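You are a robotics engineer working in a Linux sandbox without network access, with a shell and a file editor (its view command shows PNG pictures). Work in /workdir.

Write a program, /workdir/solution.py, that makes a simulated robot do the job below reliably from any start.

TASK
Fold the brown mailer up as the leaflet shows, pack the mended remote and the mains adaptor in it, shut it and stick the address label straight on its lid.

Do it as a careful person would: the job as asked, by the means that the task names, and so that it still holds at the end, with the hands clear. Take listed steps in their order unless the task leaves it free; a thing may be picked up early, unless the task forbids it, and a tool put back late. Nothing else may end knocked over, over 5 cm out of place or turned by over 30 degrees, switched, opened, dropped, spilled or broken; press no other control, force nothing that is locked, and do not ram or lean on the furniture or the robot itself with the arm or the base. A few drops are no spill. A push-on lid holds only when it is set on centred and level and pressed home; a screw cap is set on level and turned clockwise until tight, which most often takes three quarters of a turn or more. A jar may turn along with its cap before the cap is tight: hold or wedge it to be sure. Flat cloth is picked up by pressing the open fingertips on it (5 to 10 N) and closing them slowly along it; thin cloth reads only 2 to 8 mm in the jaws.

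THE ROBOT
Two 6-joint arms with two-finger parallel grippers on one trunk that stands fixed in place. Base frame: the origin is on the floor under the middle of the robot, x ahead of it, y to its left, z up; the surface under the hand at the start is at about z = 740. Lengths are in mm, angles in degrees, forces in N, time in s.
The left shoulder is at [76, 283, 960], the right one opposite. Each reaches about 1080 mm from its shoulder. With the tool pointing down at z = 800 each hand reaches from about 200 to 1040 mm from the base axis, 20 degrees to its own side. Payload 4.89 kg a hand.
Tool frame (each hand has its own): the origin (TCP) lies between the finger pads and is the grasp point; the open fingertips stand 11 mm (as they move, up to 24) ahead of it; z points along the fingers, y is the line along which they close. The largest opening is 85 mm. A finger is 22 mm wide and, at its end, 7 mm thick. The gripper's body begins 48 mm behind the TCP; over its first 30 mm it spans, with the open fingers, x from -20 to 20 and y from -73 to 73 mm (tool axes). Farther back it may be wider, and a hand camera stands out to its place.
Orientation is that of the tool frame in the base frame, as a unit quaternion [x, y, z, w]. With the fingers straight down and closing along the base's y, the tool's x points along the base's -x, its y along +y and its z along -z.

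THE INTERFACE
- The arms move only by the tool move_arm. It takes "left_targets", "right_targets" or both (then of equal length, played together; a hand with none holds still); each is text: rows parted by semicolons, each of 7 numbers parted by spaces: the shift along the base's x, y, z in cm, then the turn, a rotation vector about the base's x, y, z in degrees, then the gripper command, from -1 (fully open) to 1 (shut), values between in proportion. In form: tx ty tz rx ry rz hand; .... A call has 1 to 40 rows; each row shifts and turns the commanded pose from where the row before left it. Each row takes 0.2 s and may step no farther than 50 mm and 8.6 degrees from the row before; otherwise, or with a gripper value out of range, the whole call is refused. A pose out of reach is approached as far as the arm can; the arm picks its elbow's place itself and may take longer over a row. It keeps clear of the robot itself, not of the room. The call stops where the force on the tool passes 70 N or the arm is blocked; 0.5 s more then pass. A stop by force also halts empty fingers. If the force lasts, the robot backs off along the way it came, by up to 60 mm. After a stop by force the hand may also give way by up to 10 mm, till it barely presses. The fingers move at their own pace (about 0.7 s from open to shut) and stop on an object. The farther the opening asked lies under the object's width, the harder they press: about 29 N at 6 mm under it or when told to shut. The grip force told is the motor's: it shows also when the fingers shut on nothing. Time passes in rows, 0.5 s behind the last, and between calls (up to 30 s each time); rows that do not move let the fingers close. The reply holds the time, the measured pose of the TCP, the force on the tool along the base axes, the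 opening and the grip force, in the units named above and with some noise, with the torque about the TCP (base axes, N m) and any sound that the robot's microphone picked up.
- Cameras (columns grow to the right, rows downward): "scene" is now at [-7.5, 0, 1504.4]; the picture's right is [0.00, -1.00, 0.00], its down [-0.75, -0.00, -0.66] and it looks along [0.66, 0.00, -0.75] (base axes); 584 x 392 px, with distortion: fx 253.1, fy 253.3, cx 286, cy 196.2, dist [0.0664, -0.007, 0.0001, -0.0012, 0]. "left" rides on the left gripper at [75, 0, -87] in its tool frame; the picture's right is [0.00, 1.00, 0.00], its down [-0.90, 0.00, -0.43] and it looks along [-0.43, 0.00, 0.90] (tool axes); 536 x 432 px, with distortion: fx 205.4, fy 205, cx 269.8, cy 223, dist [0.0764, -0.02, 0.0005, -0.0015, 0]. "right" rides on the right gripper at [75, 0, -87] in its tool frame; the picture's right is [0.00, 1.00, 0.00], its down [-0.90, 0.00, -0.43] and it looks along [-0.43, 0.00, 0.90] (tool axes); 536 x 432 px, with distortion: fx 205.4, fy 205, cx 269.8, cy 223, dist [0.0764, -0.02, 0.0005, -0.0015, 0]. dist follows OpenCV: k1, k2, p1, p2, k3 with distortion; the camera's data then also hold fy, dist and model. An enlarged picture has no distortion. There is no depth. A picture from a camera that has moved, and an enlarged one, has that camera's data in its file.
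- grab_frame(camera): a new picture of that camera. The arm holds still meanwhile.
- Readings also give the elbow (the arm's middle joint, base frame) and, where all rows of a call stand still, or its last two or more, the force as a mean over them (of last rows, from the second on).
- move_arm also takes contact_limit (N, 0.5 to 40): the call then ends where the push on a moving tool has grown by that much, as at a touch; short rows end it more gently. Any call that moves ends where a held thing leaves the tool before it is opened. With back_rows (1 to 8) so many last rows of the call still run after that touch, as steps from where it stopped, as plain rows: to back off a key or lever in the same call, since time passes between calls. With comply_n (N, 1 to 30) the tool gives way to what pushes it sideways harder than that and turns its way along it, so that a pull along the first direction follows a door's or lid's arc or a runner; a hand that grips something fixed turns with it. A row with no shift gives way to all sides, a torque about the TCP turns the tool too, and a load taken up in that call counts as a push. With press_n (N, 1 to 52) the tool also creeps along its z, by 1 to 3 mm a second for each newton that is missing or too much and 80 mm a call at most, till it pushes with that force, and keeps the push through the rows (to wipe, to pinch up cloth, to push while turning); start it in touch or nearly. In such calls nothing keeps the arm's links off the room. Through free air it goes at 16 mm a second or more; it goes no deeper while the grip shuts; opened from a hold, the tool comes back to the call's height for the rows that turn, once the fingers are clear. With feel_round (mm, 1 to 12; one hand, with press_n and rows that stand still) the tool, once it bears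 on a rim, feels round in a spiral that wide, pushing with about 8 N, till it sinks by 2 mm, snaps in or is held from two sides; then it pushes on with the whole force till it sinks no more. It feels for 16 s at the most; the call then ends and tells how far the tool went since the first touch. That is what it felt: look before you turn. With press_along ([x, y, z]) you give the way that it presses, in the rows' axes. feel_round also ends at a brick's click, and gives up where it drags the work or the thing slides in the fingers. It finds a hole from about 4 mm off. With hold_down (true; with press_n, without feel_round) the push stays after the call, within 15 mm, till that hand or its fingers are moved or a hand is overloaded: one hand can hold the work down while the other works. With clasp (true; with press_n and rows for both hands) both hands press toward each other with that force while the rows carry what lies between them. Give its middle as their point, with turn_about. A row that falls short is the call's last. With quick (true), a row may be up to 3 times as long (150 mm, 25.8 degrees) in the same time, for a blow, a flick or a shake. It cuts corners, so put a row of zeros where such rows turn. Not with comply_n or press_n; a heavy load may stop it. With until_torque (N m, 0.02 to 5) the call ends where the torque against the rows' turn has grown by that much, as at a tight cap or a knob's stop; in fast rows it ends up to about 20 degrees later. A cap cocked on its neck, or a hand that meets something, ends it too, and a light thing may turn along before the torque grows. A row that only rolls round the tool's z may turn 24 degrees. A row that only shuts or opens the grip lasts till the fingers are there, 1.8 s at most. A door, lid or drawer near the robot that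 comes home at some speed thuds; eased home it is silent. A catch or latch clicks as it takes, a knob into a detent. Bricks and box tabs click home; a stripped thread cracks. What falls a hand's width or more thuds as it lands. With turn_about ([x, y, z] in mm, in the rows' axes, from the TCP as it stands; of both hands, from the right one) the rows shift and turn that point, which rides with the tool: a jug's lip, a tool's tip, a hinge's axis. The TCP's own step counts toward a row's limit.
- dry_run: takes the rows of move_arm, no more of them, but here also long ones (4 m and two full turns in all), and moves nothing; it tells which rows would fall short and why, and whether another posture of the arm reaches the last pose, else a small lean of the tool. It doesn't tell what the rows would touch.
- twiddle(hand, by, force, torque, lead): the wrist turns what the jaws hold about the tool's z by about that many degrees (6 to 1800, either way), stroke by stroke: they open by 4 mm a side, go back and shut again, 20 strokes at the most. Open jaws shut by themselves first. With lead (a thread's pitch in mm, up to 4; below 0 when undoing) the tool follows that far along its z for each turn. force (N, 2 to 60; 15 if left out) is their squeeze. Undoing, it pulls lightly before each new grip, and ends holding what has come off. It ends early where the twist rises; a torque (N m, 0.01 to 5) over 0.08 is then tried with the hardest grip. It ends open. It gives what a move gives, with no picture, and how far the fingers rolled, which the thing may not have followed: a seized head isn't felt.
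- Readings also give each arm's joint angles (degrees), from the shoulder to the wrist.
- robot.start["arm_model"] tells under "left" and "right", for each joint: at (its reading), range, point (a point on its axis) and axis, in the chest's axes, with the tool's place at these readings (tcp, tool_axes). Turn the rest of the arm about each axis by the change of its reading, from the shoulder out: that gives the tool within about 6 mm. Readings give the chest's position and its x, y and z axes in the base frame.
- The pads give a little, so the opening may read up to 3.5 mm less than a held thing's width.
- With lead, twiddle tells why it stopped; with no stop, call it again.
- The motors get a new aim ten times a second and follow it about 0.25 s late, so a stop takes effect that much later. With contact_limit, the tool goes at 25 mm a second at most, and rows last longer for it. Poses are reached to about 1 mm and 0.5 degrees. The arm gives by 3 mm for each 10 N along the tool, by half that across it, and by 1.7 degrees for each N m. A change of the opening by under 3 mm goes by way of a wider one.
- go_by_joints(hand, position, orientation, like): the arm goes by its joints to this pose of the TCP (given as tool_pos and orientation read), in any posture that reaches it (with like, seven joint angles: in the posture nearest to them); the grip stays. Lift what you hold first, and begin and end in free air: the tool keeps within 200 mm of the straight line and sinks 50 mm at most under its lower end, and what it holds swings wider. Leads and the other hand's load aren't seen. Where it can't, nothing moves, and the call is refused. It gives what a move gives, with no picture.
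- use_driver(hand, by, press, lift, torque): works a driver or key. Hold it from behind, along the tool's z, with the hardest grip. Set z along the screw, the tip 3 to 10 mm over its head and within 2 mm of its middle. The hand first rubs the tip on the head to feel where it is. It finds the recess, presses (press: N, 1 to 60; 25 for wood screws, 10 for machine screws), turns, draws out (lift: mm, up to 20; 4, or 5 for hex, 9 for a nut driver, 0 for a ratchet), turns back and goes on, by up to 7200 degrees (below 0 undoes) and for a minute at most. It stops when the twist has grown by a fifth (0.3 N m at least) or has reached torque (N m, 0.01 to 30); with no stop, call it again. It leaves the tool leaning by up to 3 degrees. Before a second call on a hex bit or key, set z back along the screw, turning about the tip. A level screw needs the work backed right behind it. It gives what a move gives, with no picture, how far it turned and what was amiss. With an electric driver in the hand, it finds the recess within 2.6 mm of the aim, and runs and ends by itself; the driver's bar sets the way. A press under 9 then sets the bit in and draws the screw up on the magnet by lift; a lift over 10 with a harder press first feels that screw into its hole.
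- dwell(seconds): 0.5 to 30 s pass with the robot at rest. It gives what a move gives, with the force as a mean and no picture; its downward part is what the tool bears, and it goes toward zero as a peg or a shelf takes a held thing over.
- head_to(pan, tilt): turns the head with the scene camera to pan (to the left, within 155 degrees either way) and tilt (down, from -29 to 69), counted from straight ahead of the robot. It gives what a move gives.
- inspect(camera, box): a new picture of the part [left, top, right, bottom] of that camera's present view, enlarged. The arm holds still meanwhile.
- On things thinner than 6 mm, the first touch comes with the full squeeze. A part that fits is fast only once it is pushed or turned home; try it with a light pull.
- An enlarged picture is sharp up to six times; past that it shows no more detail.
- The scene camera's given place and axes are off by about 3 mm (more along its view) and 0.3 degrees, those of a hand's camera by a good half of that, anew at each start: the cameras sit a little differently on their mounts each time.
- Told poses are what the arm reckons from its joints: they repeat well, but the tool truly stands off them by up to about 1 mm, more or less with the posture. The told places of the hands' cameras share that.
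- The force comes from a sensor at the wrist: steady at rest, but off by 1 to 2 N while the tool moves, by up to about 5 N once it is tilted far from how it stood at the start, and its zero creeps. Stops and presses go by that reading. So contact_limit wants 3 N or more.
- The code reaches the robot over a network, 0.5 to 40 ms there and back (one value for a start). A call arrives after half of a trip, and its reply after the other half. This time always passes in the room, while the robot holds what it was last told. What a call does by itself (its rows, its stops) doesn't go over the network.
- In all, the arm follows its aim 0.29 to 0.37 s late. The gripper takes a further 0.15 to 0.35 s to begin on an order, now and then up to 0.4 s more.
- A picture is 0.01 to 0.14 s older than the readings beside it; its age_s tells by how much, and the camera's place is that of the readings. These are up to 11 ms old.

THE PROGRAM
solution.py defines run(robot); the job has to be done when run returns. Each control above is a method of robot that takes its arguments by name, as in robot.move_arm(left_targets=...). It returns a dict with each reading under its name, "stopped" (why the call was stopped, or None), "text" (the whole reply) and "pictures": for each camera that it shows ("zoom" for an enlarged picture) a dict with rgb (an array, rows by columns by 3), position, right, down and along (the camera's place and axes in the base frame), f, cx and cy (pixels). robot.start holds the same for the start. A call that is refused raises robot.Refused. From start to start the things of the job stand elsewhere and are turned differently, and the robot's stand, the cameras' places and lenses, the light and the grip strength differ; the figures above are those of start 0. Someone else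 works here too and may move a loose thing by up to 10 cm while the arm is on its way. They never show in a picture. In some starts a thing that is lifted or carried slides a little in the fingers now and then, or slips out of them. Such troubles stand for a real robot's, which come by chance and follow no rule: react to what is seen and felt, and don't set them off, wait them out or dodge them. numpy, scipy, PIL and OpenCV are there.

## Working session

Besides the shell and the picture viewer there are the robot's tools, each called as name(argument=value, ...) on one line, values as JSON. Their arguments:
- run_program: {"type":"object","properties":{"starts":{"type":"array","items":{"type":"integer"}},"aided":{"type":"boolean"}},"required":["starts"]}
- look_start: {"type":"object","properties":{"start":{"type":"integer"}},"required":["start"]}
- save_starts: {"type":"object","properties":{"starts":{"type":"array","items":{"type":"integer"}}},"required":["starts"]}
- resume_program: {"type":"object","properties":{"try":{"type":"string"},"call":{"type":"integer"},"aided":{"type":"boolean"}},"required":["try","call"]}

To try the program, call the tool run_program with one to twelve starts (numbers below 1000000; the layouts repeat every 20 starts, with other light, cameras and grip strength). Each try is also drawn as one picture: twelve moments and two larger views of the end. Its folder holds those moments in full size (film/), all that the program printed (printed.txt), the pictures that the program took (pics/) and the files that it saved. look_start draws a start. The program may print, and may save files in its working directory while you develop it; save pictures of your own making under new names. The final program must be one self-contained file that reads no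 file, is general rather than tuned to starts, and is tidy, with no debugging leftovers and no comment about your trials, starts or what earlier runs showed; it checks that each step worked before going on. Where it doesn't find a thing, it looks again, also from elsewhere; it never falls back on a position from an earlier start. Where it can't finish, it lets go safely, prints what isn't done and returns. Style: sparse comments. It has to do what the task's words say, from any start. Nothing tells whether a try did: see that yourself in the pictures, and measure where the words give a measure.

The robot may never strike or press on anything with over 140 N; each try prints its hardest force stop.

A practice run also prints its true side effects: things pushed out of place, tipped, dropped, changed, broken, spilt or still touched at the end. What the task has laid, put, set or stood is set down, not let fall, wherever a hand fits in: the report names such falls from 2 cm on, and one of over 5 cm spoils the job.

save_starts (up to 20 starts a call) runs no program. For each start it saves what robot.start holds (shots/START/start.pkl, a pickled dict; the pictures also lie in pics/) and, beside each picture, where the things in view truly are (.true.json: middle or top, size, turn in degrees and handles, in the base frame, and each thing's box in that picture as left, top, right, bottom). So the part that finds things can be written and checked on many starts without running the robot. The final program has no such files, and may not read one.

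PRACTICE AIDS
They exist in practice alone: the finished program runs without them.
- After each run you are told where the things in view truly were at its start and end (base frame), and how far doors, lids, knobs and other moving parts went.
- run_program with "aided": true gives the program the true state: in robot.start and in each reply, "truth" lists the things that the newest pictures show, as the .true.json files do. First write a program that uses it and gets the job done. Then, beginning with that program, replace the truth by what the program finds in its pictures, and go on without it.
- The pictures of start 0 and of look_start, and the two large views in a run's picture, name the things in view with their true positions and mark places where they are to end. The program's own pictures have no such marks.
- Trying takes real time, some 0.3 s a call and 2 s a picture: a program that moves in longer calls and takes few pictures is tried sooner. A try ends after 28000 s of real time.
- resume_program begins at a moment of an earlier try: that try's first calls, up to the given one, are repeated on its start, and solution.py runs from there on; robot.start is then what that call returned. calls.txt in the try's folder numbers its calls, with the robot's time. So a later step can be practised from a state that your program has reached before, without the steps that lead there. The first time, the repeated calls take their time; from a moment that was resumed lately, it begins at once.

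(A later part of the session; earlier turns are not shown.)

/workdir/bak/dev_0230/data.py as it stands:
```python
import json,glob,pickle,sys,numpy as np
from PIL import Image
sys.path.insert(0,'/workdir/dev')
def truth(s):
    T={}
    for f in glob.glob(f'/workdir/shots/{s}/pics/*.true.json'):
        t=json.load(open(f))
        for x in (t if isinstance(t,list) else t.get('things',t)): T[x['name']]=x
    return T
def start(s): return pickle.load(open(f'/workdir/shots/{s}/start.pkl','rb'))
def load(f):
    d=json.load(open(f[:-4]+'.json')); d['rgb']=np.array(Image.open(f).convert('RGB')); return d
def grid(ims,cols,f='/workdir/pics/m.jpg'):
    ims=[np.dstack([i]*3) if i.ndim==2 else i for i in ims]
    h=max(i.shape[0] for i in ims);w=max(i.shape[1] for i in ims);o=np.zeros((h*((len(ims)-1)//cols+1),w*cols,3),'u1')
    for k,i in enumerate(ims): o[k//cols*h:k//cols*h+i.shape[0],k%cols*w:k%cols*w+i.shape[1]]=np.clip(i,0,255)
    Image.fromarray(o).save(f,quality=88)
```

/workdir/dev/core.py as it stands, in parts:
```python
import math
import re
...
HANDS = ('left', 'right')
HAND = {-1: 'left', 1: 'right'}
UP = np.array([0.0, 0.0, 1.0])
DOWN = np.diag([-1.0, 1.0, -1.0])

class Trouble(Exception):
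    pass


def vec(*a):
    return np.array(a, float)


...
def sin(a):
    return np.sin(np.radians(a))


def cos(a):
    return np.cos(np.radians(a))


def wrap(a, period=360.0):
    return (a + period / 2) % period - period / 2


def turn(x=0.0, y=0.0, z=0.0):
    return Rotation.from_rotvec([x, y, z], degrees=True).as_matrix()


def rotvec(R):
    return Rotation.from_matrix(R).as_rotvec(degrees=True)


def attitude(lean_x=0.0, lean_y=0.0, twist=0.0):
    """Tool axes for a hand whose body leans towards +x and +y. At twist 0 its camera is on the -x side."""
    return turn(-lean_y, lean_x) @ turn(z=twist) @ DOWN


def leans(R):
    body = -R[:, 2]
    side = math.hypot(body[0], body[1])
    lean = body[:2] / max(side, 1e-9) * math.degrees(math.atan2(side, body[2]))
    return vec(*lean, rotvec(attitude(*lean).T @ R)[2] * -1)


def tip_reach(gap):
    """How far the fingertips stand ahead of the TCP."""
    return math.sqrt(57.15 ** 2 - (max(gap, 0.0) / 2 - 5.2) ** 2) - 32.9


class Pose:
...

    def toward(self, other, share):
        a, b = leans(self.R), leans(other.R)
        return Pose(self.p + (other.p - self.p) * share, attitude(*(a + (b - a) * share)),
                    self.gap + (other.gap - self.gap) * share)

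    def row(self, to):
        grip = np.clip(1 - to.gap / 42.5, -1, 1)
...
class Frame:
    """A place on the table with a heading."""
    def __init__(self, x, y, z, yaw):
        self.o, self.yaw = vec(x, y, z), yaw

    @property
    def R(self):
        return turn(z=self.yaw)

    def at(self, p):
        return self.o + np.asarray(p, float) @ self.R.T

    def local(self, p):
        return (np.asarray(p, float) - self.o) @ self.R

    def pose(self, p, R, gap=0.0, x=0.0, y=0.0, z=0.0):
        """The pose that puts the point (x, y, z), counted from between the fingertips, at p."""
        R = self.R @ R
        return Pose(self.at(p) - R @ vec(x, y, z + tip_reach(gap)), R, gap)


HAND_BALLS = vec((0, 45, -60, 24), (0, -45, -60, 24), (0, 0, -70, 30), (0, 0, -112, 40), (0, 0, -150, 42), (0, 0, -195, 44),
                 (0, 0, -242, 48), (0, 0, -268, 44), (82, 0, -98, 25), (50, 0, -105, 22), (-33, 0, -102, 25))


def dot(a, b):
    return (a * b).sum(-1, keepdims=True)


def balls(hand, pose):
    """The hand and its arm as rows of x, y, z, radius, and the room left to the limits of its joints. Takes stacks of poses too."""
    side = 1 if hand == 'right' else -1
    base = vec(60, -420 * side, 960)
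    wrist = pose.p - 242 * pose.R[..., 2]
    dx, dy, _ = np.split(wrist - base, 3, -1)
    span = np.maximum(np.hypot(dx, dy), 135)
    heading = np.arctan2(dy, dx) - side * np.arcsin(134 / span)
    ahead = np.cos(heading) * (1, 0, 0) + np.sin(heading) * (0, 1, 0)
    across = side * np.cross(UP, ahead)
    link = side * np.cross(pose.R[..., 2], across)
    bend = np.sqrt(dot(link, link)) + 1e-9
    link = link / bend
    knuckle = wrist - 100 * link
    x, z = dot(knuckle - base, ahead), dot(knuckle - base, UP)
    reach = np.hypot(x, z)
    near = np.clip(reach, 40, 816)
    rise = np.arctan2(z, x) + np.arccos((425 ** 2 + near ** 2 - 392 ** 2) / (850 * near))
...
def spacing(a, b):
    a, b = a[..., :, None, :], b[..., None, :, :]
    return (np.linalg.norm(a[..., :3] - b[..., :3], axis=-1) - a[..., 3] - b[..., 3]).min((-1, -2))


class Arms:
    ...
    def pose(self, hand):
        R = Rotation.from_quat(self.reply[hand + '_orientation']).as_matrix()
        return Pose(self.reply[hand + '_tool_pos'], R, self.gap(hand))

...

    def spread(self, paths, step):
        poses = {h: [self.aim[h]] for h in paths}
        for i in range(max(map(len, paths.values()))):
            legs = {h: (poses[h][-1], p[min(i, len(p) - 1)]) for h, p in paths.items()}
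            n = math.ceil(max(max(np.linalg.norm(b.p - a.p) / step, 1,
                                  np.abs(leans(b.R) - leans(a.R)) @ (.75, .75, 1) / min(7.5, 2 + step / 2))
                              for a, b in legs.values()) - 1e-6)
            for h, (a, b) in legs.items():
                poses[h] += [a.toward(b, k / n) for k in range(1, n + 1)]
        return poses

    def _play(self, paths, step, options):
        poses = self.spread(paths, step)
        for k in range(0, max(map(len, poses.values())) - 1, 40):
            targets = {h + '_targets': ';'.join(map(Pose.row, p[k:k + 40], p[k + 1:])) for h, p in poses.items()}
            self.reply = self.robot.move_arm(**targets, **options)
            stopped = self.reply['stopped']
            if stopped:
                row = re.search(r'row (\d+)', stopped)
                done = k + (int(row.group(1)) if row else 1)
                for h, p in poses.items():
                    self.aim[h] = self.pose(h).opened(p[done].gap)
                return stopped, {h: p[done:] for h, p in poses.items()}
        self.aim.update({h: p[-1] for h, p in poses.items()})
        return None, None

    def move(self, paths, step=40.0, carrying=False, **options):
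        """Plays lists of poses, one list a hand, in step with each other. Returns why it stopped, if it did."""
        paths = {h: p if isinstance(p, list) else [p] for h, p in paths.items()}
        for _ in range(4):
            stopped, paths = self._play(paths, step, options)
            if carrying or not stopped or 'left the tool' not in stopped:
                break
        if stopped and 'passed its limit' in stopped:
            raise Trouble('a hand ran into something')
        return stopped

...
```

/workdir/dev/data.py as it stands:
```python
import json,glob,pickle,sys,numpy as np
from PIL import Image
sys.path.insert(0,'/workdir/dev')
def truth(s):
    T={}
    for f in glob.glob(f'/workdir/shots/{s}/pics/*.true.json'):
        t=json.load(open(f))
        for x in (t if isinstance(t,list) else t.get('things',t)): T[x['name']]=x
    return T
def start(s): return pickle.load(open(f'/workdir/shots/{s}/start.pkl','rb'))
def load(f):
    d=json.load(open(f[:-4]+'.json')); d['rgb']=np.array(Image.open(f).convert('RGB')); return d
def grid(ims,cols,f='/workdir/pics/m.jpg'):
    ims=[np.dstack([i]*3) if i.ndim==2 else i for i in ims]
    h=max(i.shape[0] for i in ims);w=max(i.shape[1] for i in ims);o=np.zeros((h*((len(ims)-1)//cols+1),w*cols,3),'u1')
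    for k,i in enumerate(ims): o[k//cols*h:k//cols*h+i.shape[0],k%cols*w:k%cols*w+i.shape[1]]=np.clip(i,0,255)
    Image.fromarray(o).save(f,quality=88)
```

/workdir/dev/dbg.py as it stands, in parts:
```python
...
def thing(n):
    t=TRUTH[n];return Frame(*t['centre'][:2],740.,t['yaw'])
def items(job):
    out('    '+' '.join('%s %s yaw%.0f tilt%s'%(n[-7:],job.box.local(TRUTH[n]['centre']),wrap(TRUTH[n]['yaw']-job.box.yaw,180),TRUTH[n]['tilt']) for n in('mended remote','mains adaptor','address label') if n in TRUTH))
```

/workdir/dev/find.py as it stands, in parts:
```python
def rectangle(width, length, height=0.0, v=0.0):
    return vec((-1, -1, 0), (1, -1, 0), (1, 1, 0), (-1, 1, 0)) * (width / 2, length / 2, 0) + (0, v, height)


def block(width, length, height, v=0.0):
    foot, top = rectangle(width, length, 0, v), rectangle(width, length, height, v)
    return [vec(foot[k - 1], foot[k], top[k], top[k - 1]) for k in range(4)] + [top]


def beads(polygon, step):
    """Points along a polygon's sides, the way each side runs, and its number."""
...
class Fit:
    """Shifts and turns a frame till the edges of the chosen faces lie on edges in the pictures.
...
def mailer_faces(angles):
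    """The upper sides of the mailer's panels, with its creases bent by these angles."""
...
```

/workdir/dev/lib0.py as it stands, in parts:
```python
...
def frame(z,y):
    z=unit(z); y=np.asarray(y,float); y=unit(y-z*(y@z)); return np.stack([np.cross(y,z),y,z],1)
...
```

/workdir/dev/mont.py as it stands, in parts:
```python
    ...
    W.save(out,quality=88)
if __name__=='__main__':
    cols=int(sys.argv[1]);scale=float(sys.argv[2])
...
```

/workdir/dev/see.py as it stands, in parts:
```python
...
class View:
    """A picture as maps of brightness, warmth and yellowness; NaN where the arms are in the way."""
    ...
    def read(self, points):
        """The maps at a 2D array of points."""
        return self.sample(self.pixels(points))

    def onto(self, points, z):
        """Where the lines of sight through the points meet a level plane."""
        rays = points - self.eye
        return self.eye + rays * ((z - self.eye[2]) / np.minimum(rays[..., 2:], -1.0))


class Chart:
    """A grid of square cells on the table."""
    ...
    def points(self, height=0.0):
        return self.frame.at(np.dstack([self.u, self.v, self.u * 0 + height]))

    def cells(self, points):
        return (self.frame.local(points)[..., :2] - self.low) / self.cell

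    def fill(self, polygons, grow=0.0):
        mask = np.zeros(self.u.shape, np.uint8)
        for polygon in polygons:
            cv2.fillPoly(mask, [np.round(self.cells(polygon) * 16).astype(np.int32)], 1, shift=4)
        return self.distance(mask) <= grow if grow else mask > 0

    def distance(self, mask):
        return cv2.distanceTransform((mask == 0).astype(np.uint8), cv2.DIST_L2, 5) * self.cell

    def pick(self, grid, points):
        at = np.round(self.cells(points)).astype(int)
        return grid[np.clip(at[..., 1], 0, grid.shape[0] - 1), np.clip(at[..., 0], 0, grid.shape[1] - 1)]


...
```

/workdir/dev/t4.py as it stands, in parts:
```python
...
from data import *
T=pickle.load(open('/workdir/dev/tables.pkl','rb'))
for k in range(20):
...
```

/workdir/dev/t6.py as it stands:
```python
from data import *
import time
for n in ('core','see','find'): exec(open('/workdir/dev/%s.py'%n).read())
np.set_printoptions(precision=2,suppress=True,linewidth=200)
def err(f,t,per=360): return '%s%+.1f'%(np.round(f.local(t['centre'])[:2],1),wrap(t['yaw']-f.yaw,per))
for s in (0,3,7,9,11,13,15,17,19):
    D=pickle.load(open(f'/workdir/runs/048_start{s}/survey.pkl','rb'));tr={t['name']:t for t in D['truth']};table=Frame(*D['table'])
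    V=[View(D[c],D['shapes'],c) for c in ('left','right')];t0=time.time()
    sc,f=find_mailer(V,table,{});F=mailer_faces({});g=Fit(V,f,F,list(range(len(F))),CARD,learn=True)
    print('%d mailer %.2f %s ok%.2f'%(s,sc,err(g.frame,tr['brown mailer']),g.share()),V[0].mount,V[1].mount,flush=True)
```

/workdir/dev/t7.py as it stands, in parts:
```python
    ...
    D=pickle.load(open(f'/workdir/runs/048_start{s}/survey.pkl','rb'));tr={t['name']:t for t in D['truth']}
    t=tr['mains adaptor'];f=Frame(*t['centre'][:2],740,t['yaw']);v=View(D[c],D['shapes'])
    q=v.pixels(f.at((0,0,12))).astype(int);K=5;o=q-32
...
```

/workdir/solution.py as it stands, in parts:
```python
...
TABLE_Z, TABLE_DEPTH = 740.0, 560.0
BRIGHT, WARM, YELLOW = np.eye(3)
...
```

```bash
cd /workdir/dev
python3 - <<'EOF'
s=open('core.py').read()
s=s.replace('''    def pose(self, p, R, gap=0.0, x=0.0, y=0.0, z=0.0):
        """The pose that puts the point (x, y, z), counted from between the fingertips, at p."""
        R = self.R @ R
        return Pose(self.at(p) - R @ vec(x, y, z + tip_reach(gap)), R, gap)
''','''    def pose(self, p, R, gap=0.0, x=0.0, y=0.0, z=0.0):
        """The pose that puts the point (x, y, z), counted from between the fingertips, at p."""
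        R = self.R @ R
        return Pose(self.at(p) - R @ vec(x, y, z + tip_reach(gap)), R, gap)

    def carry(self, pose):
        return Pose(self.at(pose.p), self.R @ pose.R, pose.gap)

    def moved(self, u, v, yaw=0.0):
        return Frame(*self.at((u, v, 0)), self.yaw + yaw)

    def offset(self, other, lever=200.0, period=360.0):
        return np.linalg.norm(self.o - other.o) + lever * abs(math.radians(wrap(self.yaw - other.yaw, period)))


HERE = Frame(0, 0, 0, 0)


def stack(poses):
    return Pose([pose.p for pose in poses], np.array([pose.R for pose in poses]), max(pose.gap for pose in poses))
''')
s=s.replace('''        self.o, self.yaw = vec(x, y, z), yaw

    @property
    def R(self):
        return turn(z=self.yaw)
''','''        self.o, self.yaw = vec(x, y, z), yaw
        self.R = vec((cos(yaw), -sin(yaw), 0), (sin(yaw), cos(yaw), 0), UP)
''')
open('core.py','w').write(s)
EOF
cat > plan.py <<'EOF'


ITEMS = {'remote': (42, 152, 16), 'adaptor': (44, 78, 23)}
LABEL, FEEDER = rectangle(92, 92, 75.2), (120, 118, 75, 36.7)
CAMERA = {-1: 0.0, 0: 90.0, 1: 180.0}


def stance(u, v, w, lean_u, lean_v, twist, gap=0.0):
    return HERE.pose((u, v, w), attitude(lean_u, lean_v, twist), gap)


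def hull(points):
    corners = cv2.convexHull(np.vstack(points)[:, :2].astype(np.float32))[:, 0]
    return np.column_stack([corners, np.zeros(len(corners))])


class Stage:
    """A part of the job: the creases that it leaves bent, where it needs table under it, and the hands' outermost poses."""

    def __init__(self, name, angles, spots, pins, works, sides=(1,)):
        self.name, self.angles = name, angles
        self.spots = vec(*[(u * s, v, 0) for u, v in spots for s in sides], *rectangle(200, 120))
        flip = lambda s, u, v, w, lean_u, lean_v, twist, gap=0: stance(u * s, v, w, lean_u * s, lean_v, 90 + (twist - 90) * s, gap)
        self.pairs = [{HAND[-s]: flip(s, *pin), HAND[s]: flip(s, *work)} for s in sides for pin in pins for work in works]


def side_stage(s):
    works = [(142, -62, 35, 0, -5, -8, 55), (142, 62, 35, 0, 5, 188, 55), (58, -40, 35, 0, -5, 150), (58, 40, 35, 0, 5, 30),
             (254, 0, 0, -2, 0, 180), (195, 0, 52, 20, 0, 180), (218, 0, 40, 45, 0, 90, 52), (110, 24, 27, 0, -42, 90, 17),
             (110, 24, 20, -16, -42, 90, 17)]
    angles = {('ear', s, -1): 88, ('ear', s, 1): 88, ('wall', s): 90, ('top', s): 90, ('inner', s): 90}
    return Stage(HAND[s] + ' side', angles, [(258, 0)], [(-30, 0, 7, -22, 0, 0)], works, (s,))


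STAGES = [Stage('wings', {('wing', -1): 92, ('wing', 1): 92}, [(168, 192)], [(-15, 192, 7, -20, 0, 0)],
                [(164, 192, 0, -2, 0, 180), (150, 192, 0, 8, 0, 180)], (-1, 1)),
          Stage('tuck flap', {'flap': 53}, [(0, 319)], [(0, 315, 0, -22, -2, 90)], [(0, 145, 3, 22, 0, 90)]),
          Stage('back wall', {'back': 82, 'lid': -57}, [(0, 240)], [(-25, -15, 7, -15, -25, 90)],
                [(89, 186, 5, 0, 0, 90, 40), (89, 161, 52, 0, -50, 90), (89, 129, 108, 0, -55, 90), (89, 39, 77, 0, -47, 90)]),
          Stage('front wall', {'front': 85}, [(0, -75)], [(22, -143, 0, -15, 2, 90), (-35, -20, 20, -20, -12, 90)], [(38, 20, 7, 22, 0, 180)]),
          side_stage(1), side_stage(-1),
          Stage('lid', {'back': 90, 'front': 88, 'lid': 90, 'flap': 90}, [], [(-107, -10, 67, -15, 0, 0)],
                [(89, 116, 117, 0, 20, 90, 40), (89, 0, 160, 0, -57, 90), (25, 145, 170, 0, 20, 180, 85), (25, 0, 70, 0, 15, 180, 48),
                 (53, -30, 78, 0, -55, 180), (53, -5, 128, 0, -55, 180)])]


def angles_before(number):
    return {name: angle for stage in STAGES[:number] for name, angle in stage.angles.items()}


def footprint(number, spots=True):
    return hull(mailer_faces(angles_before(number)) + [STAGES[number].spots] * spots)


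def way(start, goal, lead):
    """Places from start to goal; the shift runs ahead of the turn by lead."""
    swing = wrap(goal.yaw - start.yaw)
    shares = np.linspace(0, 1, 3 + int(start.offset(goal, 300) / 25))
    return [Frame(*start.o + (goal.o - start.o) * min(1, t * max(1, lead)), start.yaw + swing * min(1, t * max(1, 1 / lead))) for t in shares]


class Site:
    """The table, what stands on it, and what room that leaves."""

    def __init__(self, table):
        self.table, self.label, self.items = table, None, {}
        self.chart = Chart(table, (-300, -300), (1100, 640), 4.0)
        self.top = (self.chart.u > 4) & (self.chart.v > 4) & (self.chart.v < TABLE_DEPTH - 8)
        self.tall = self.clutter = np.full(self.top.shape, 999.0)

    def map(self, views):
        """Charts what is neither wood, card nor a known thing. Large things count as tall."""
        known = [frame.at(face) for name, frame in self.items.items() for face in block(*ITEMS[name])]
        known += [self.label.at(face) for face in block(*FEEDER) + [LABEL]]
        cold = np.zeros(self.top.shape, np.uint8)
        for view in views:
            warmth = view.read(self.chart.points()) @ WARM
            hidden = self.chart.fill([view.onto(face, TABLE_Z) for face in known], 18)
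            cold |= (warmth < np.nanmedian(warmth[self.top]) - 0.25) & ~hidden & (self.chart.distance(~self.top) > 10)
        cold = cv2.morphologyEx(cold, cv2.MORPH_OPEN, np.ones((2, 2)))
        cv2.drawContours(cold, cv2.findContours(cold, cv2.RETR_EXTERNAL, cv2.CHAIN_APPROX_SIMPLE)[0], -1, 1, -1)
        large = cv2.morphologyEx(cold, cv2.MORPH_OPEN, np.ones((21, 21)))
        self.tall = np.minimum(self.chart.distance(cold & (self.chart.distance(large) < 25)), 999)
        self.clutter = np.minimum(self.chart.distance(cold), 999)

    def to_feeder(self, points):
        if self.label is None:
            return np.full(points.shape[:-1], 999.0)
        return np.linalg.norm(np.maximum(np.abs(self.label.local(points) - (0, 25, 0)) - (60, 71, 76), 0), axis=-1)

    def room(self, hand, pose, feeder=True):
        """The arm's shape, and the least room that it has to its limits, to the robot and to the fixed things."""
        shape, room = balls(hand, pose)
        centres, radius = shape[..., :-6, :3], shape[..., :-6, 3]
        x, y, z = np.moveaxis(centres, -1, 0)
        _, deep, high = np.moveaxis(self.table.local(centres), -1, 0)
        gaps = [np.hypot(np.maximum(x - 145, 0), np.maximum(z - 910, 0)), np.hypot(x + 20, y) - 80,
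                TABLE_DEPTH + np.where(high + radius > 270, -15, 18) - deep, np.where(np.arange(x.shape[-1]) > 5, high, 999),
                np.hypot(self.chart.pick(self.tall, centres), np.maximum(high - 285, 0))] + [self.to_feeder(centres)] * feeder
        return shape, np.minimum(room, (np.min(gaps, 0) - radius).min(-1))

    def room_both(self, poses):
        """The hands themselves are left out of the room between the arms: their poses see to that."""
        (a, left), (b, right) = (self.room(hand, poses[hand]) for hand in HANDS)
        return np.min([left, right, spacing(a[..., 15:, :], b), spacing(a, b[..., 15:, :])], 0)

    def room_flat(self, outline):
        """The room between a flat outline and the fixed things."""
        wall = TABLE_DEPTH + 18 - self.table.local(outline)[..., 1]
        return np.min([wall, self.chart.pick(self.clutter, outline), self.to_feeder(outline)], 0).min(-1)

    def margins(self, number, places):
        """How well each of the places suits a stage, in mm of room."""
        origins, turns = np.array([place.o for place in places]), np.array([place.R for place in places])
        put = lambda points: origins[:, None] + points @ turns.transpose(0, 2, 1)
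        along, deep, _ = np.moveaxis(self.table.local(put(STAGES[number].spots)), -1, 0)
        least = np.minimum(np.min([along, deep, TABLE_DEPTH - deep], 0).min(-1) + 15, self.room_flat(put(beads(footprint(number, False), 20)[0])) - 4)
        for pair in STAGES[number].pairs:
            good = least > -10
            least[good] = np.minimum(least[good], self.room_both({h: Pose(origins[good] + turns[good] @ p.p, turns[good] @ p.R, p.gap)
                                                                  for h, p in pair.items()}))
        return least

    def crowding(self, number, places):
        """For each place, how many of the items lie in the mailer's way."""
        outline = footprint(number)[:, :2].astype(np.float32)
        rims = [frame.at(beads(rectangle(*ITEMS[name][:2]), 30)[0]) for name, frame in self.items.items()]
        return vec(*[sum(any(cv2.pointPolygonTest(outline, p, True) > -6 for p in place.local(points)[:, :2]) for points in rims) for place in places])

    def chain(self, number, start):
        """Places for the stages from this one on, as few as will do: a list of (first stage, way there)."""
        places = [self.table.moved(*p) for p in itertools.product(range(140, 480, 20), range(80, 400, 15), range(-60, 61, 10))]
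        margins = np.array([self.margins(k, places) for k in range(number, len(STAGES))])
        chain = []
        while len(margins):
            least = np.minimum.accumulate(margins)
            count = max(1, int((least.max(1) >= 16).sum()))
            score = np.minimum(least[count - 1], 35) - 0.03 * vec(*[start.offset(place) for place in places])
            best = np.argsort(-score)[:30]
            goal = places[best[np.argmax(score[best] - 4 * self.crowding(number, [places[k] for k in best]))]]
            outline = beads(footprint(number, False), 20)[0]
            ways = [way(start, goal, lead) for lead in (1, 2, 0.5, 5, 0.2)]
            chain.append((number, max(ways, key=lambda places: min(15, *(self.room_flat(place.at(outline)) for place in places[1:])))))
            number, start, margins = number + count, goal, margins[count:]
        return chain

    def swept(self, chain):
        return self.chart.fill([place.at(footprint(number, place is places[-1])) for number, places in chain for place in places])

    def lies_in(self, name, zone):
        return self.chart.pick(self.chart.distance(zone), self.items[name].at(beads(rectangle(*ITEMS[name][:2]), 10)[0])).min() < 8

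    def spots(self, name, zone):
        """Free places for an item and the fingers beside it, the best first."""
        others = self.chart.fill([frame.at(rectangle(*ITEMS[other][:2])) for other, frame in self.items.items() if other != name], 22)
        free = np.min([self.chart.distance(zone | others), self.chart.distance(~self.top) + 8, self.clutter, self.to_feeder(self.chart.points()) - 15], 0)
        outline = np.vstack([beads(rectangle(*ITEMS[name][:2]), 20)[0], rectangle(66, 22)])
        places = [self.table.moved(*p) for p in itertools.product(range(30, 800, 15), range(30, 530, 15), range(0, 180, 15))]
        room = self.chart.pick(free, np.array([place.at(outline) for place in places])).min(1)
        score = np.minimum(room, 32) - 0.015 * vec(*[self.items[name].offset(place, 40, 180) for place in places])
        return [places[k] for k in np.argsort(-score) if room[k] > 10]
EOF
sed -i 's/^import math$/import itertools\nimport math/' core.py
cat > t8.py <<'EOF'
from data import *
import time
for n in ('core','see','find','plan'): exec(open('/workdir/dev/%s.py'%n).read())
np.set_printoptions(precision=0,suppress=True,linewidth=200)
T=pickle.load(open('/workdir/dev/tables.pkl','rb'))
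def fr(t): return Frame(*t['centre'][:2],740,t['yaw'])
def make(s):
    tr=truth(s);site=Site(Frame(*T[s]));site.label=fr(tr['address label']);site.items={'remote':fr(tr['mended remote']),'adaptor':fr(tr['mains adaptor'])}
    f=f'/workdir/runs/048_start{s}/survey.pkl'
    if glob.glob(f):
        D=pickle.load(open(f,'rb'));site.map([View(D[c],D['shapes'],c) for c in HANDS])
    else:
        m=site.chart.fill([site.table.at(rectangle(420,200)+(765,460,0))]);site.tall=site.clutter=site.chart.distance(m)
    return site,fr(tr['brown mailer'])
if __name__=='__main__':
  ims=[]
  for s in map(int,sys.argv[2:]):
    site,box=make(s);t0=time.time();chain=site.chain(0,box);zone=site.swept(chain);c=site.chart
    im=np.zeros((*zone.shape,3),'u1');im[site.top]=70;im[zone]+=np.uint8((60,40,0));im[site.clutter==0]=(0,0,160);im[site.tall==0]=(0,120,255);im[site.to_feeder(c.points())==0]=200
    K=2;im=cv2.resize(im,None,fx=K,fy=K,interpolation=0)
    def draw(P,col): cv2.polylines(im,[(c.cells(P)*K).astype(np.int32)],True,col)
    for f in mailer_faces({}): draw(box.at(f),(150,110,60))
    o='%d'%s
    for k,(n,pl) in enumerate(chain):
        g=pl[-1];e=chain[k+1][0] if k+1<len(chain) else len(STAGES)
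        o+=' [%d: %s %d m%s way%d]'%(n,site.table.local(g.o)[:2],wrap(g.yaw-site.table.yaw),vec(*[site.margins(j,[g])[0] for j in range(n,e)]),min(site.room_flat(p.at(beads(footprint(n,False),20)[0])) for p in pl))
        for f in mailer_faces(angles_before(n)): draw(g.at(f),(255,255,0) if k==0 else (0,255,255))
    for n in ITEMS:
        draw(site.items[n].at(rectangle(*ITEMS[n][:2])),(255,80,80))
        if site.lies_in(n,zone):
            sp=site.spots(n,zone);o+=' %s:%d'%(n,len(sp))
            if sp: site.items[n]=sp[0];draw(sp[0].at(rectangle(*ITEMS[n][:2])),(0,255,0))
    print(o,'%.1fs'%(time.time()-t0),flush=True);im=np.ascontiguousarray(im[110:450,110:610][::-1]);cv2.putText(im,str(s),(3,15),0,.5,(255,255,255));ims.append(im)
  pickle.dump(ims,open('/tmp/ims%s.pkl'%sys.argv[1],'wb'))
EOF
(python3 t8.py a 0 1 2 3 4 5 6 7 8 9 > /tmp/a.txt 2>&1 & python3 t8.py b 10 11 12 13 14 15 16 17 18 19 > /tmp/b.txt 2>&1; wait); cat /tmp/a.txt /tmp/b.txt; python3 -c "
from data import *
grid(pickle.load(open('/tmp/imsa.pkl','rb'))+pickle.load(open('/tmp/imsb.pkl','rb')),4)"
```

```text
0 [0: [340.  95.] -10 m[34. 28. 34. 34. 27. 27. 32.] way40] remote:1309 adaptor:2049 12.4s
1 [0: [300. 140.] -30 m[27. 34. 43. 53. 26. 27.] way0] [6: [340. 140.] -60 m[35.] way103] remote:950 adaptor:934 8.1s
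2 [0: [340.  95.] -20 m[19. 19. 19. 19. 19. 19. 19.] way0] remote:222 adaptor:797 14.1s
3 [0: [280. 155.] 0 m[63. 36.] way49] [2: [140. 275.] 0 m[26. 55. 23.] way29] [5: [280. 275.] 0 m[27.] way119] [6: [260. 290.] -60 m[36.] way97] remote:296 adaptor:355 11.7s
4 [0: [320.  95.] -10 m[26. 32. 34. 34. 27. 27. 25.] way16] remote:1681 adaptor:2827 11.9s
5 [0: [360.  95.] -20 m[17. 19. 19. 19. 19. 19. 19.] way30] remote:611 11.9s
6 [0: [260. 110.] -20 m[28. 27. 34. 34. 27. 21. 34.] way19] remote:1005 adaptor:1858 13.7s
7 [0: [320. 110.] -20 m[34. 34. 34. 34. 22. 20. 19.] way74] remote:1548 13.6s
8 [0: [300. 110.] -20 m[34. 23. 34. 34. 27. 27. 34.] way0] remote:236 adaptor:319 14.2s
9 [0: [360. 200.] 20 m[39. 44.] way5] [2: [140. 275.] 0 m[26. 55. 23.] way29] [5: [280. 350.] 0 m[27.] way44] [6: [260. 305.] -60 m[40.] way42] remote:805 adaptor:666 10.1s
10 [0: [280. 110.] -20 m[34. 26. 34. 34. 27. 27. 34.] way64] remote:1046 adaptor:2386 11.8s
11 [0: [280.  95.] -20 m[19. 19. 19. 19. 19. 19. 19.] way25] remote:892 12.5s
12 [0: [360. 140.] 30 m[44. 53.] way4] [2: [180. 260.] 20 m[32. 52.] way38] [4: [260. 320.] -20 m[27. 27.] way59] [6: [260. 305.] -60 m[43.] way59] remote:743 adaptor:689 9.5s
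13 [0: [240. 215.] 20 m[31. 29. 23. 40.] way35] [4: [280. 260.] -20 m[27. 27.] way87] [6: [280. 290.] -50 m[39.] way90] remote:169 adaptor:438 10.8s
14 [0: [340. 110.] -20 m[27. 28. 34. 34. 27. 27. 22.] way43] adaptor:2883 10.6s
15 [0: [380. 110.] -20 m[22. 34. 33. 34. 27. 27. 29.] way15] 15.4s
16 [0: [280. 140.] -20 m[26. 22. 43. 61. 27. 26.] way54] [6: [320. 155.] -50 m[37.] way108] remote:1001 adaptor:1507 12.6s
17 [0: [260. 110.] -20 m[34. 34. 34. 34. 27. 27.] way8] [6: [180. 140.] -60 m[34.] way171] remote:497 11.6s
18 [0: [340.  95.] -20 m[19. 19. 19. 19. 19. 19. 17.] way39] 8.1s
19 [0: [340.  80.] -10 m[18. 19. 19. 19. 19. 19. 19.] way30] remote:692 adaptor:1109 12.0s
```

View /workdir/pics/m.jpg

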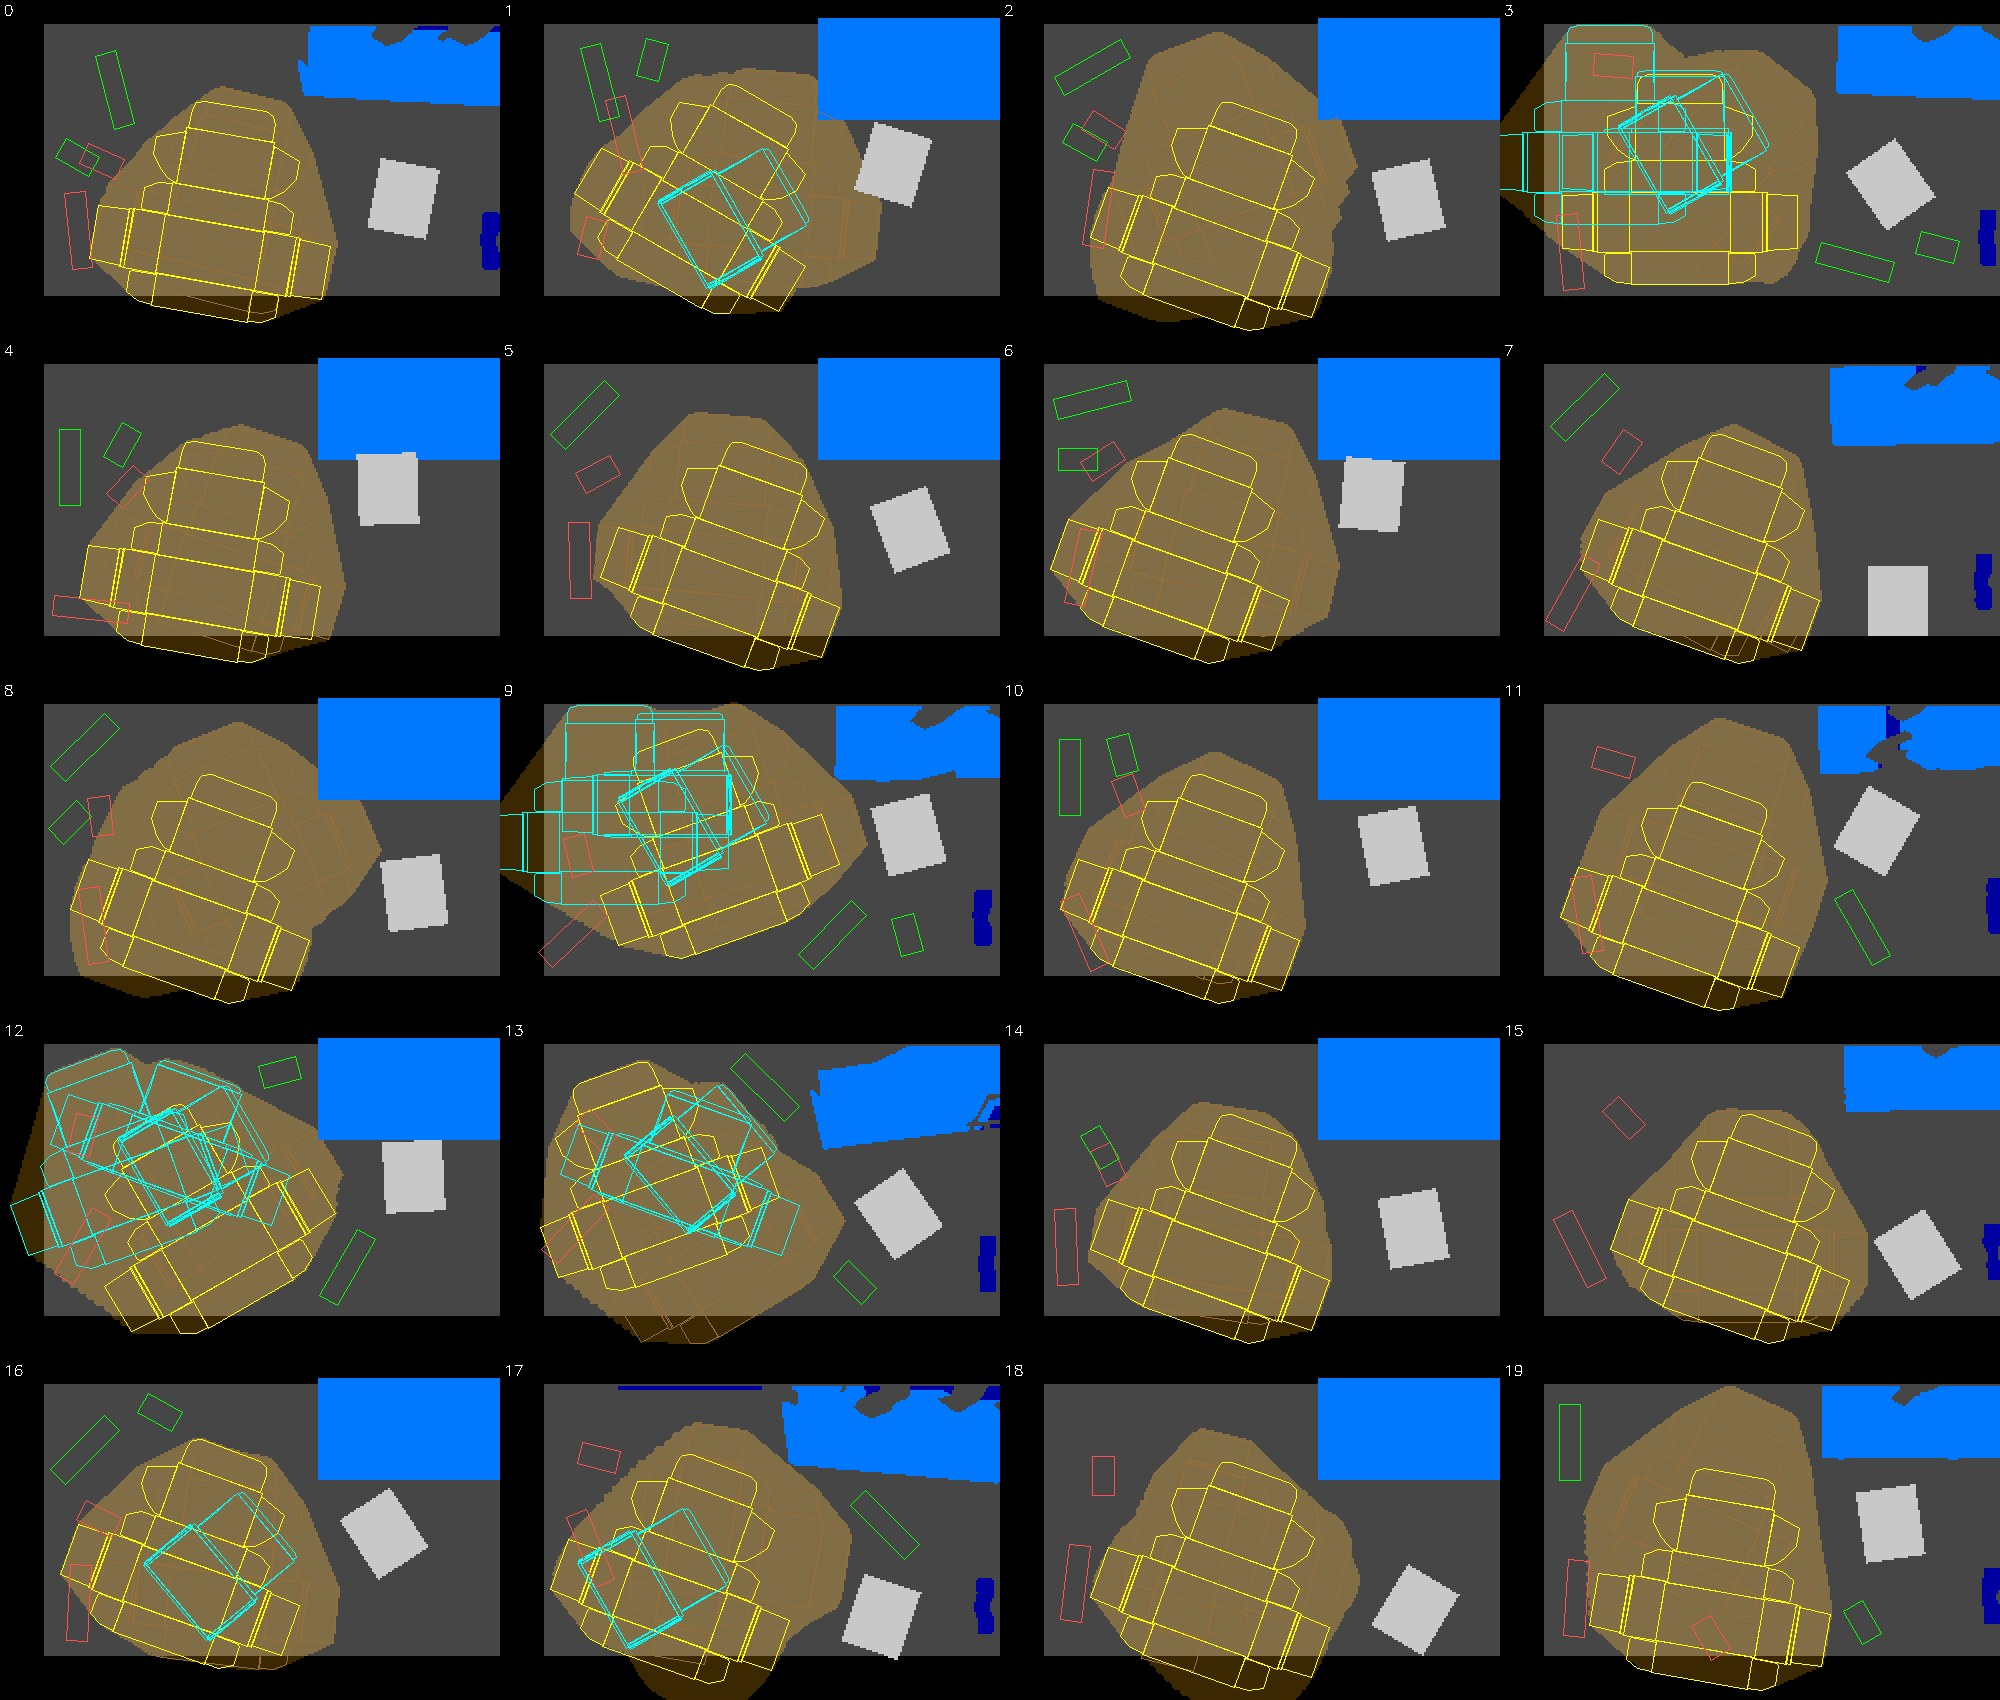

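```bash
cd /workdir/dev; python3 - <<'EOF'
s=open('plan.py').read()
s=s.replace("self.spots = vec(*[(u * s, v, 0) for u, v in spots for s in sides], *rectangle(200, 120))","self.spots = vec(*[(u * s, v, 0) for u, v in spots for s in sides], *rectangle(230, 160))")
s=s.replace("(self.chart.distance(~self.top) > 10)","(self.chart.distance(~self.top) > 16)")
s=s.replace("self.tall = np.minimum(self.chart.distance(cold & (self.chart.distance(large) < 25)), 999)","self.tall = np.minimum(self.chart.distance(np.maximum.accumulate(cold & (self.chart.distance(large) < 25))), 999)")
s=s.replace("self.clutter = np.minimum(self.chart.distance(cold), 999)","self.clutter = np.minimum(self.chart.distance(cold), self.tall)")
s=s.replace("least.max(1) >= 16","least.max(1) >= 13")
open('plan.py','w').write(s)
s=open('core.py').read()
s=s.replace('''def leans(R):
    body = -R[:, 2]
    side = math.hypot(body[0], body[1])
    lean = body[:2] / max(side, 1e-9) * math.degrees(math.atan2(side, body[2]))
    return vec(*lean, rotvec(attitude(*lean).T @ R)[2] * -1)
''','''def leans(hand, pose):
    """The arguments of attitude that give this pose, with the twist inside the wrist's range."""
    body = -pose.R[:, 2]
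    side = math.hypot(body[0], body[1])
    lean = body[:2] / max(side, 1e-9) * math.degrees(math.atan2(side, body[2]))
    middle = math.degrees(heading(hand, pose)[0][0])
    return vec(*lean, middle + wrap(-rotvec(attitude(*lean).T @ pose.R)[2] - middle))


def heading(hand, pose):
    """Which way the plane of the arm points, and how far the wrist is from the shoulder."""
    dx, dy, _ = np.split(pose.p - 242 * pose.R[..., 2] - SHOULDER[hand], 3, -1)
    span = np.maximum(np.hypot(dx, dy), 135)
    return np.arctan2(dy, dx) - SIDE[hand] * np.arcsin(134 / span), span
''')
s=s.replace('''    def toward(self, other, share):
        a, b = leans(self.R), leans(other.R)
        return Pose(self.p + (other.p - self.p) * share, attitude(*(a + (b - a) * share)),
                    self.gap + (other.gap - self.gap) * share)

''','')
s=s.replace('''    side = 1 if hand == 'right' else -1
    base = vec(60, -420 * side, 960)
    wrist = pose.p - 242 * pose.R[..., 2]
    dx, dy, _ = np.split(wrist - base, 3, -1)
    span = np.maximum(np.hypot(dx, dy), 135)
    heading = np.arctan2(dy, dx) - side * np.arcsin(134 / span)
    ahead = np.cos(heading) * (1, 0, 0) + np.sin(heading) * (0, 1, 0)
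''','''    side, base, wrist = SIDE[hand], SHOULDER[hand], pose.p - 242 * pose.R[..., 2]
    pan, span = heading(hand, pose)
    ahead = np.cos(pan) * (1, 0, 0) + np.sin(pan) * (0, 1, 0)
''')
s=s.replace("HAND = {-1: 'left', 1: 'right'}\n","HAND, SIDE = {-1: 'left', 1: 'right'}, {'left': -1, 'right': 1}\nSHOULDER = {'left': np.array([60.0, 420.0, 960.0]), 'right': np.array([60.0, -420.0, 960.0])}\n")
a=s.index("    def spread(self");b=s.index("    def _play")
s=s[:a]+'''    def spread(self, paths, step):
        poses = {h: [self.aim[h]] for h in paths}
        for i in range(max(map(len, paths.values()))):
            legs = {h: np.array([(*e.p, *leans(h, e), e.gap) for e in (poses[h][-1], p[min(i, len(p) - 1)])]) for h, p in paths.items()}
            n = math.ceil(max(max(np.linalg.norm((b - a)[:3]) / step, np.abs(b - a)[3:6] @ (.75, .75, 1) / min(7.5, 2 + step / 2), 1)
                              for a, b in legs.values()) - 1e-6)
            for h, (a, b) in legs.items():
                poses[h] += [Pose(x[:3], attitude(*x[3:6]), x[6]) for x in np.linspace(a, b, n + 1)[1:]]
        return poses

'''+s[b:]
s=s.replace('''class Trouble(Exception):
    pass
''','''class Slip(Exception):
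    """A step went wrong and may be tried again."""


class Trouble(Exception):
    """The job cannot go on."""
''').replace("raise Trouble('a hand ran into something')","raise Slip('a hand ran into something')")
open('core.py','w').write(s)
EOF
cat > t9.py <<'EOF'
from t8 import *
for s in range(20):
    site,box=make(s);L=site.label;o='%2d'%s
    for u,tw in ((33,180),(33,0),(-33,180),(-33,0)):
        o+=' |'
        for tilt in (20,28,35,45):
            P=lambda r,t,up=0:L.pose((u,-15.3-r*cos(t),75.2+r*sin(t)+up),attitude(0,t-90,tw),22)
            o+=' %4d'%site.room('right',stack([P(60,tilt),P(20,tilt),P(20,60),P(20,90),P(20,90,110)]),False)[1].min()
    print(o)
EOF
python3 t9.py; (python3 t8.py a 0 1 2 3 4 5 6 7 8 9 > /tmp/a.txt 2>&1 & python3 t8.py b 10 11 12 13 14 15 16 17 18 19 > /tmp/b.txt 2>&1; wait); cat /tmp/a.txt /tmp/b.txt | cut -c1-210
```

```text
 0 |    9   53   91  125 |    9   53   91  125 |   10   54   92  125 |   10   54   92  125
 1 |    0    0    0    0 |    0    0    0    0 |    2    2    2    2 |    2    2    2    2
 2 |    0    5   10   19 |   28   67   78   78 |    3    9   15   25 |   28   67   99  125
 3 |  -30    1    1    1 |  -30   13   45   83 |  -44   -7    6    6 |  -44   -7   24   48
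 4 |    9   32   32   32 |    9   32   32   32 |    9   32   32   32 |    9   32   32   32
 5 |   18   18   18   18 |   18   18   18   18 |   35   48   46   49 |   35   67   67   67
 6 |   17   17   17   17 |   17   17   17   17 |   15   40   40   40 |   15   40   40   40
 7 |   39   89  103  100 |   39   89  110  125 |   33   84  110  116 |   33   84  110  125
 8 |   40   57   57   57 |   40   57   57   57 |   42   77   72   71 |   42   79  102  102
 9 |  -31  -24  -24  -24 |  -31   13   48   71 |  -32  -23  -23  -23 |  -32    6   40   74
10 |   -1   -1   -1   -1 |   -1   -1   -1   -1 |   40   41   41   41 |   40   41   41   41
11 |  -25  -25  -25  -25 |  -25  -25  -25  -25 |  -28  -28  -28  -28 |  -28  -28  -28  -28
12 |  -36    0   -7  -23 |  -36    0   28   44 |  -39   -1   -1  -22 |  -39   -1   29   48
13 |  -21  -21  -21  -21 |  -10   33   69   97 |  -30  -19  -19  -19 |  -30   13   45   82
14 |   42   42   42   42 |   42   42   42   42 |   45   81   78   76 |   45   81   87   87
15 |  -14  -14  -14  -14 |   33   33   33   33 |  -13  -13  -13  -13 |   52   80   94   94
16 |  -29  -21  -12   -1 |    4    4    4    4 |  -29  -20  -10    1 |   27   58   58   58
17 |   13   59   87   87 |   13   59   87   87 |   12   57   96  103 |   12   57   96  103
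18 |   11   55   94  120 |   11   55   94  120 |   10   54   92  125 |   10   54   92  125
19 |  -34  -34  -34  -34 |  -34  -34  -34  -34 |    4    4    4    4 |    4    4    4    4
0 [0: [360.  80.] 0 m[15. 15. 15. 15. 15. 15. 15.] way40] adaptor:3399 10.8s
1 [0: [300. 140.] -30 m[27. 28. 28. 28. 26. 27.] way0] [6: [320. 155.] -60 m[30.] way116] remote:950 adaptor:934 9.4s
2 [0: [320. 110.] -10 m[26. 26. 26. 26. 26.] way0] [5: [400. 140.] -20 m[27. 38.] way77] remote:191 adaptor:567 16.9s
3 [0: [280. 155.] 0 m[63. 36.] way49] [2: [140. 275.] 0 m[26. 40. 23.] way29] [5: [280. 275.] 0 m[27.] way119] [6: [260. 290.] -60 m[36.] way97] remote:296 adaptor:355 12.3s
4 [0: [360.  80.] 0 m[15. 15. 15. 15. 15. 15. 15.] way16] remote:1851 adaptor:4202 14.7s
5 [0: [360. 110.] -20 m[10. 10. 10. 10. 10. 10. 10.] way25] remote:617 13.3s
6 [0: [360. 110.] -10 m[ 8. 26. 26. 26. 26. 14. 26.] way19] remote:1070 14.6s
7 [0: [320. 125.] -20 m[25. 25. 25. 25. 22. 25.] way74] [6: [320. 170.] -60 m[43.] way141] remote:1520 10.2s
8 [0: [380. 110.] -10 m[20. 26. 26. 26. 16. 14. 26.] way0] 8.9s
9 [0: [360. 200.] 20 m[35. 44.] way5] [2: [140. 275.] 0 m[26. 40. 23.] way29] [5: [280. 320.] -10 m[27.] way65] [6: [260. 305.] -60 m[40.] way63] remote:805 adaptor:663 11.7s
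10 [0: [320. 125.] -10 m[22. 41. 33. 41. 27. 23. 23.] way64] remote:880 adaptor:2069 12.9s
11 [0: [260. 125.] -10 m[32. 30. 38. 41. 27. 21.] way25] [6: [260. 170.] -60 m[43.] way141] remote:887 9.7s
12 [0: [360. 155.] 40 m[35. 35.] way4] [2: [200. 275.] 0 m[21. 61. 15.] way29] [5: [200. 215.] -40 m[15. 13.] way119] remote:847 adaptor:791 10.9s
13 [0: [200. 200.] 10 m[16. 13. 27. 53. 13.] way35] [5: [300. 215.] 10 m[27.] way170] [6: [300. 230.] -60 m[38.] way90] remote:306 adaptor:497 11.1s
14 [0: [360. 110.] -10 m[20. 26. 26. 26. 26. 26. 11.] way49] adaptor:2770 11.1s
15 [0: [360. 125.] -10 m[41. 38. 25. 41. 24. 18. 18.] way15] remote:1201 15.8s
16 [0: [280. 140.] -20 m[26. 22. 40. 40. 27. 26.] way54] [6: [300. 185.] -60 m[42.] way120] remote:1001 adaptor:1507 15.0s
17 [0: [260. 125.] -20 m[25. 25. 25. 25. 25. 25.] way8] [6: [140. 155.] -60 m[26.] way159] remote:541 9.3s
18 [0: [280. 125.] -20 m[25. 25. 25. 25. 25. 25.] way39] [6: [280. 170.] -60 m[45.] way148] remote:497 adaptor:1517 10.5s
19 [0: [300. 125.] -10 m[41. 27. 36. 41. 27. 27.] way30] [6: [260. 185.] -60 m[36.] way179] remote:799 adaptor:1254 10.9s
```

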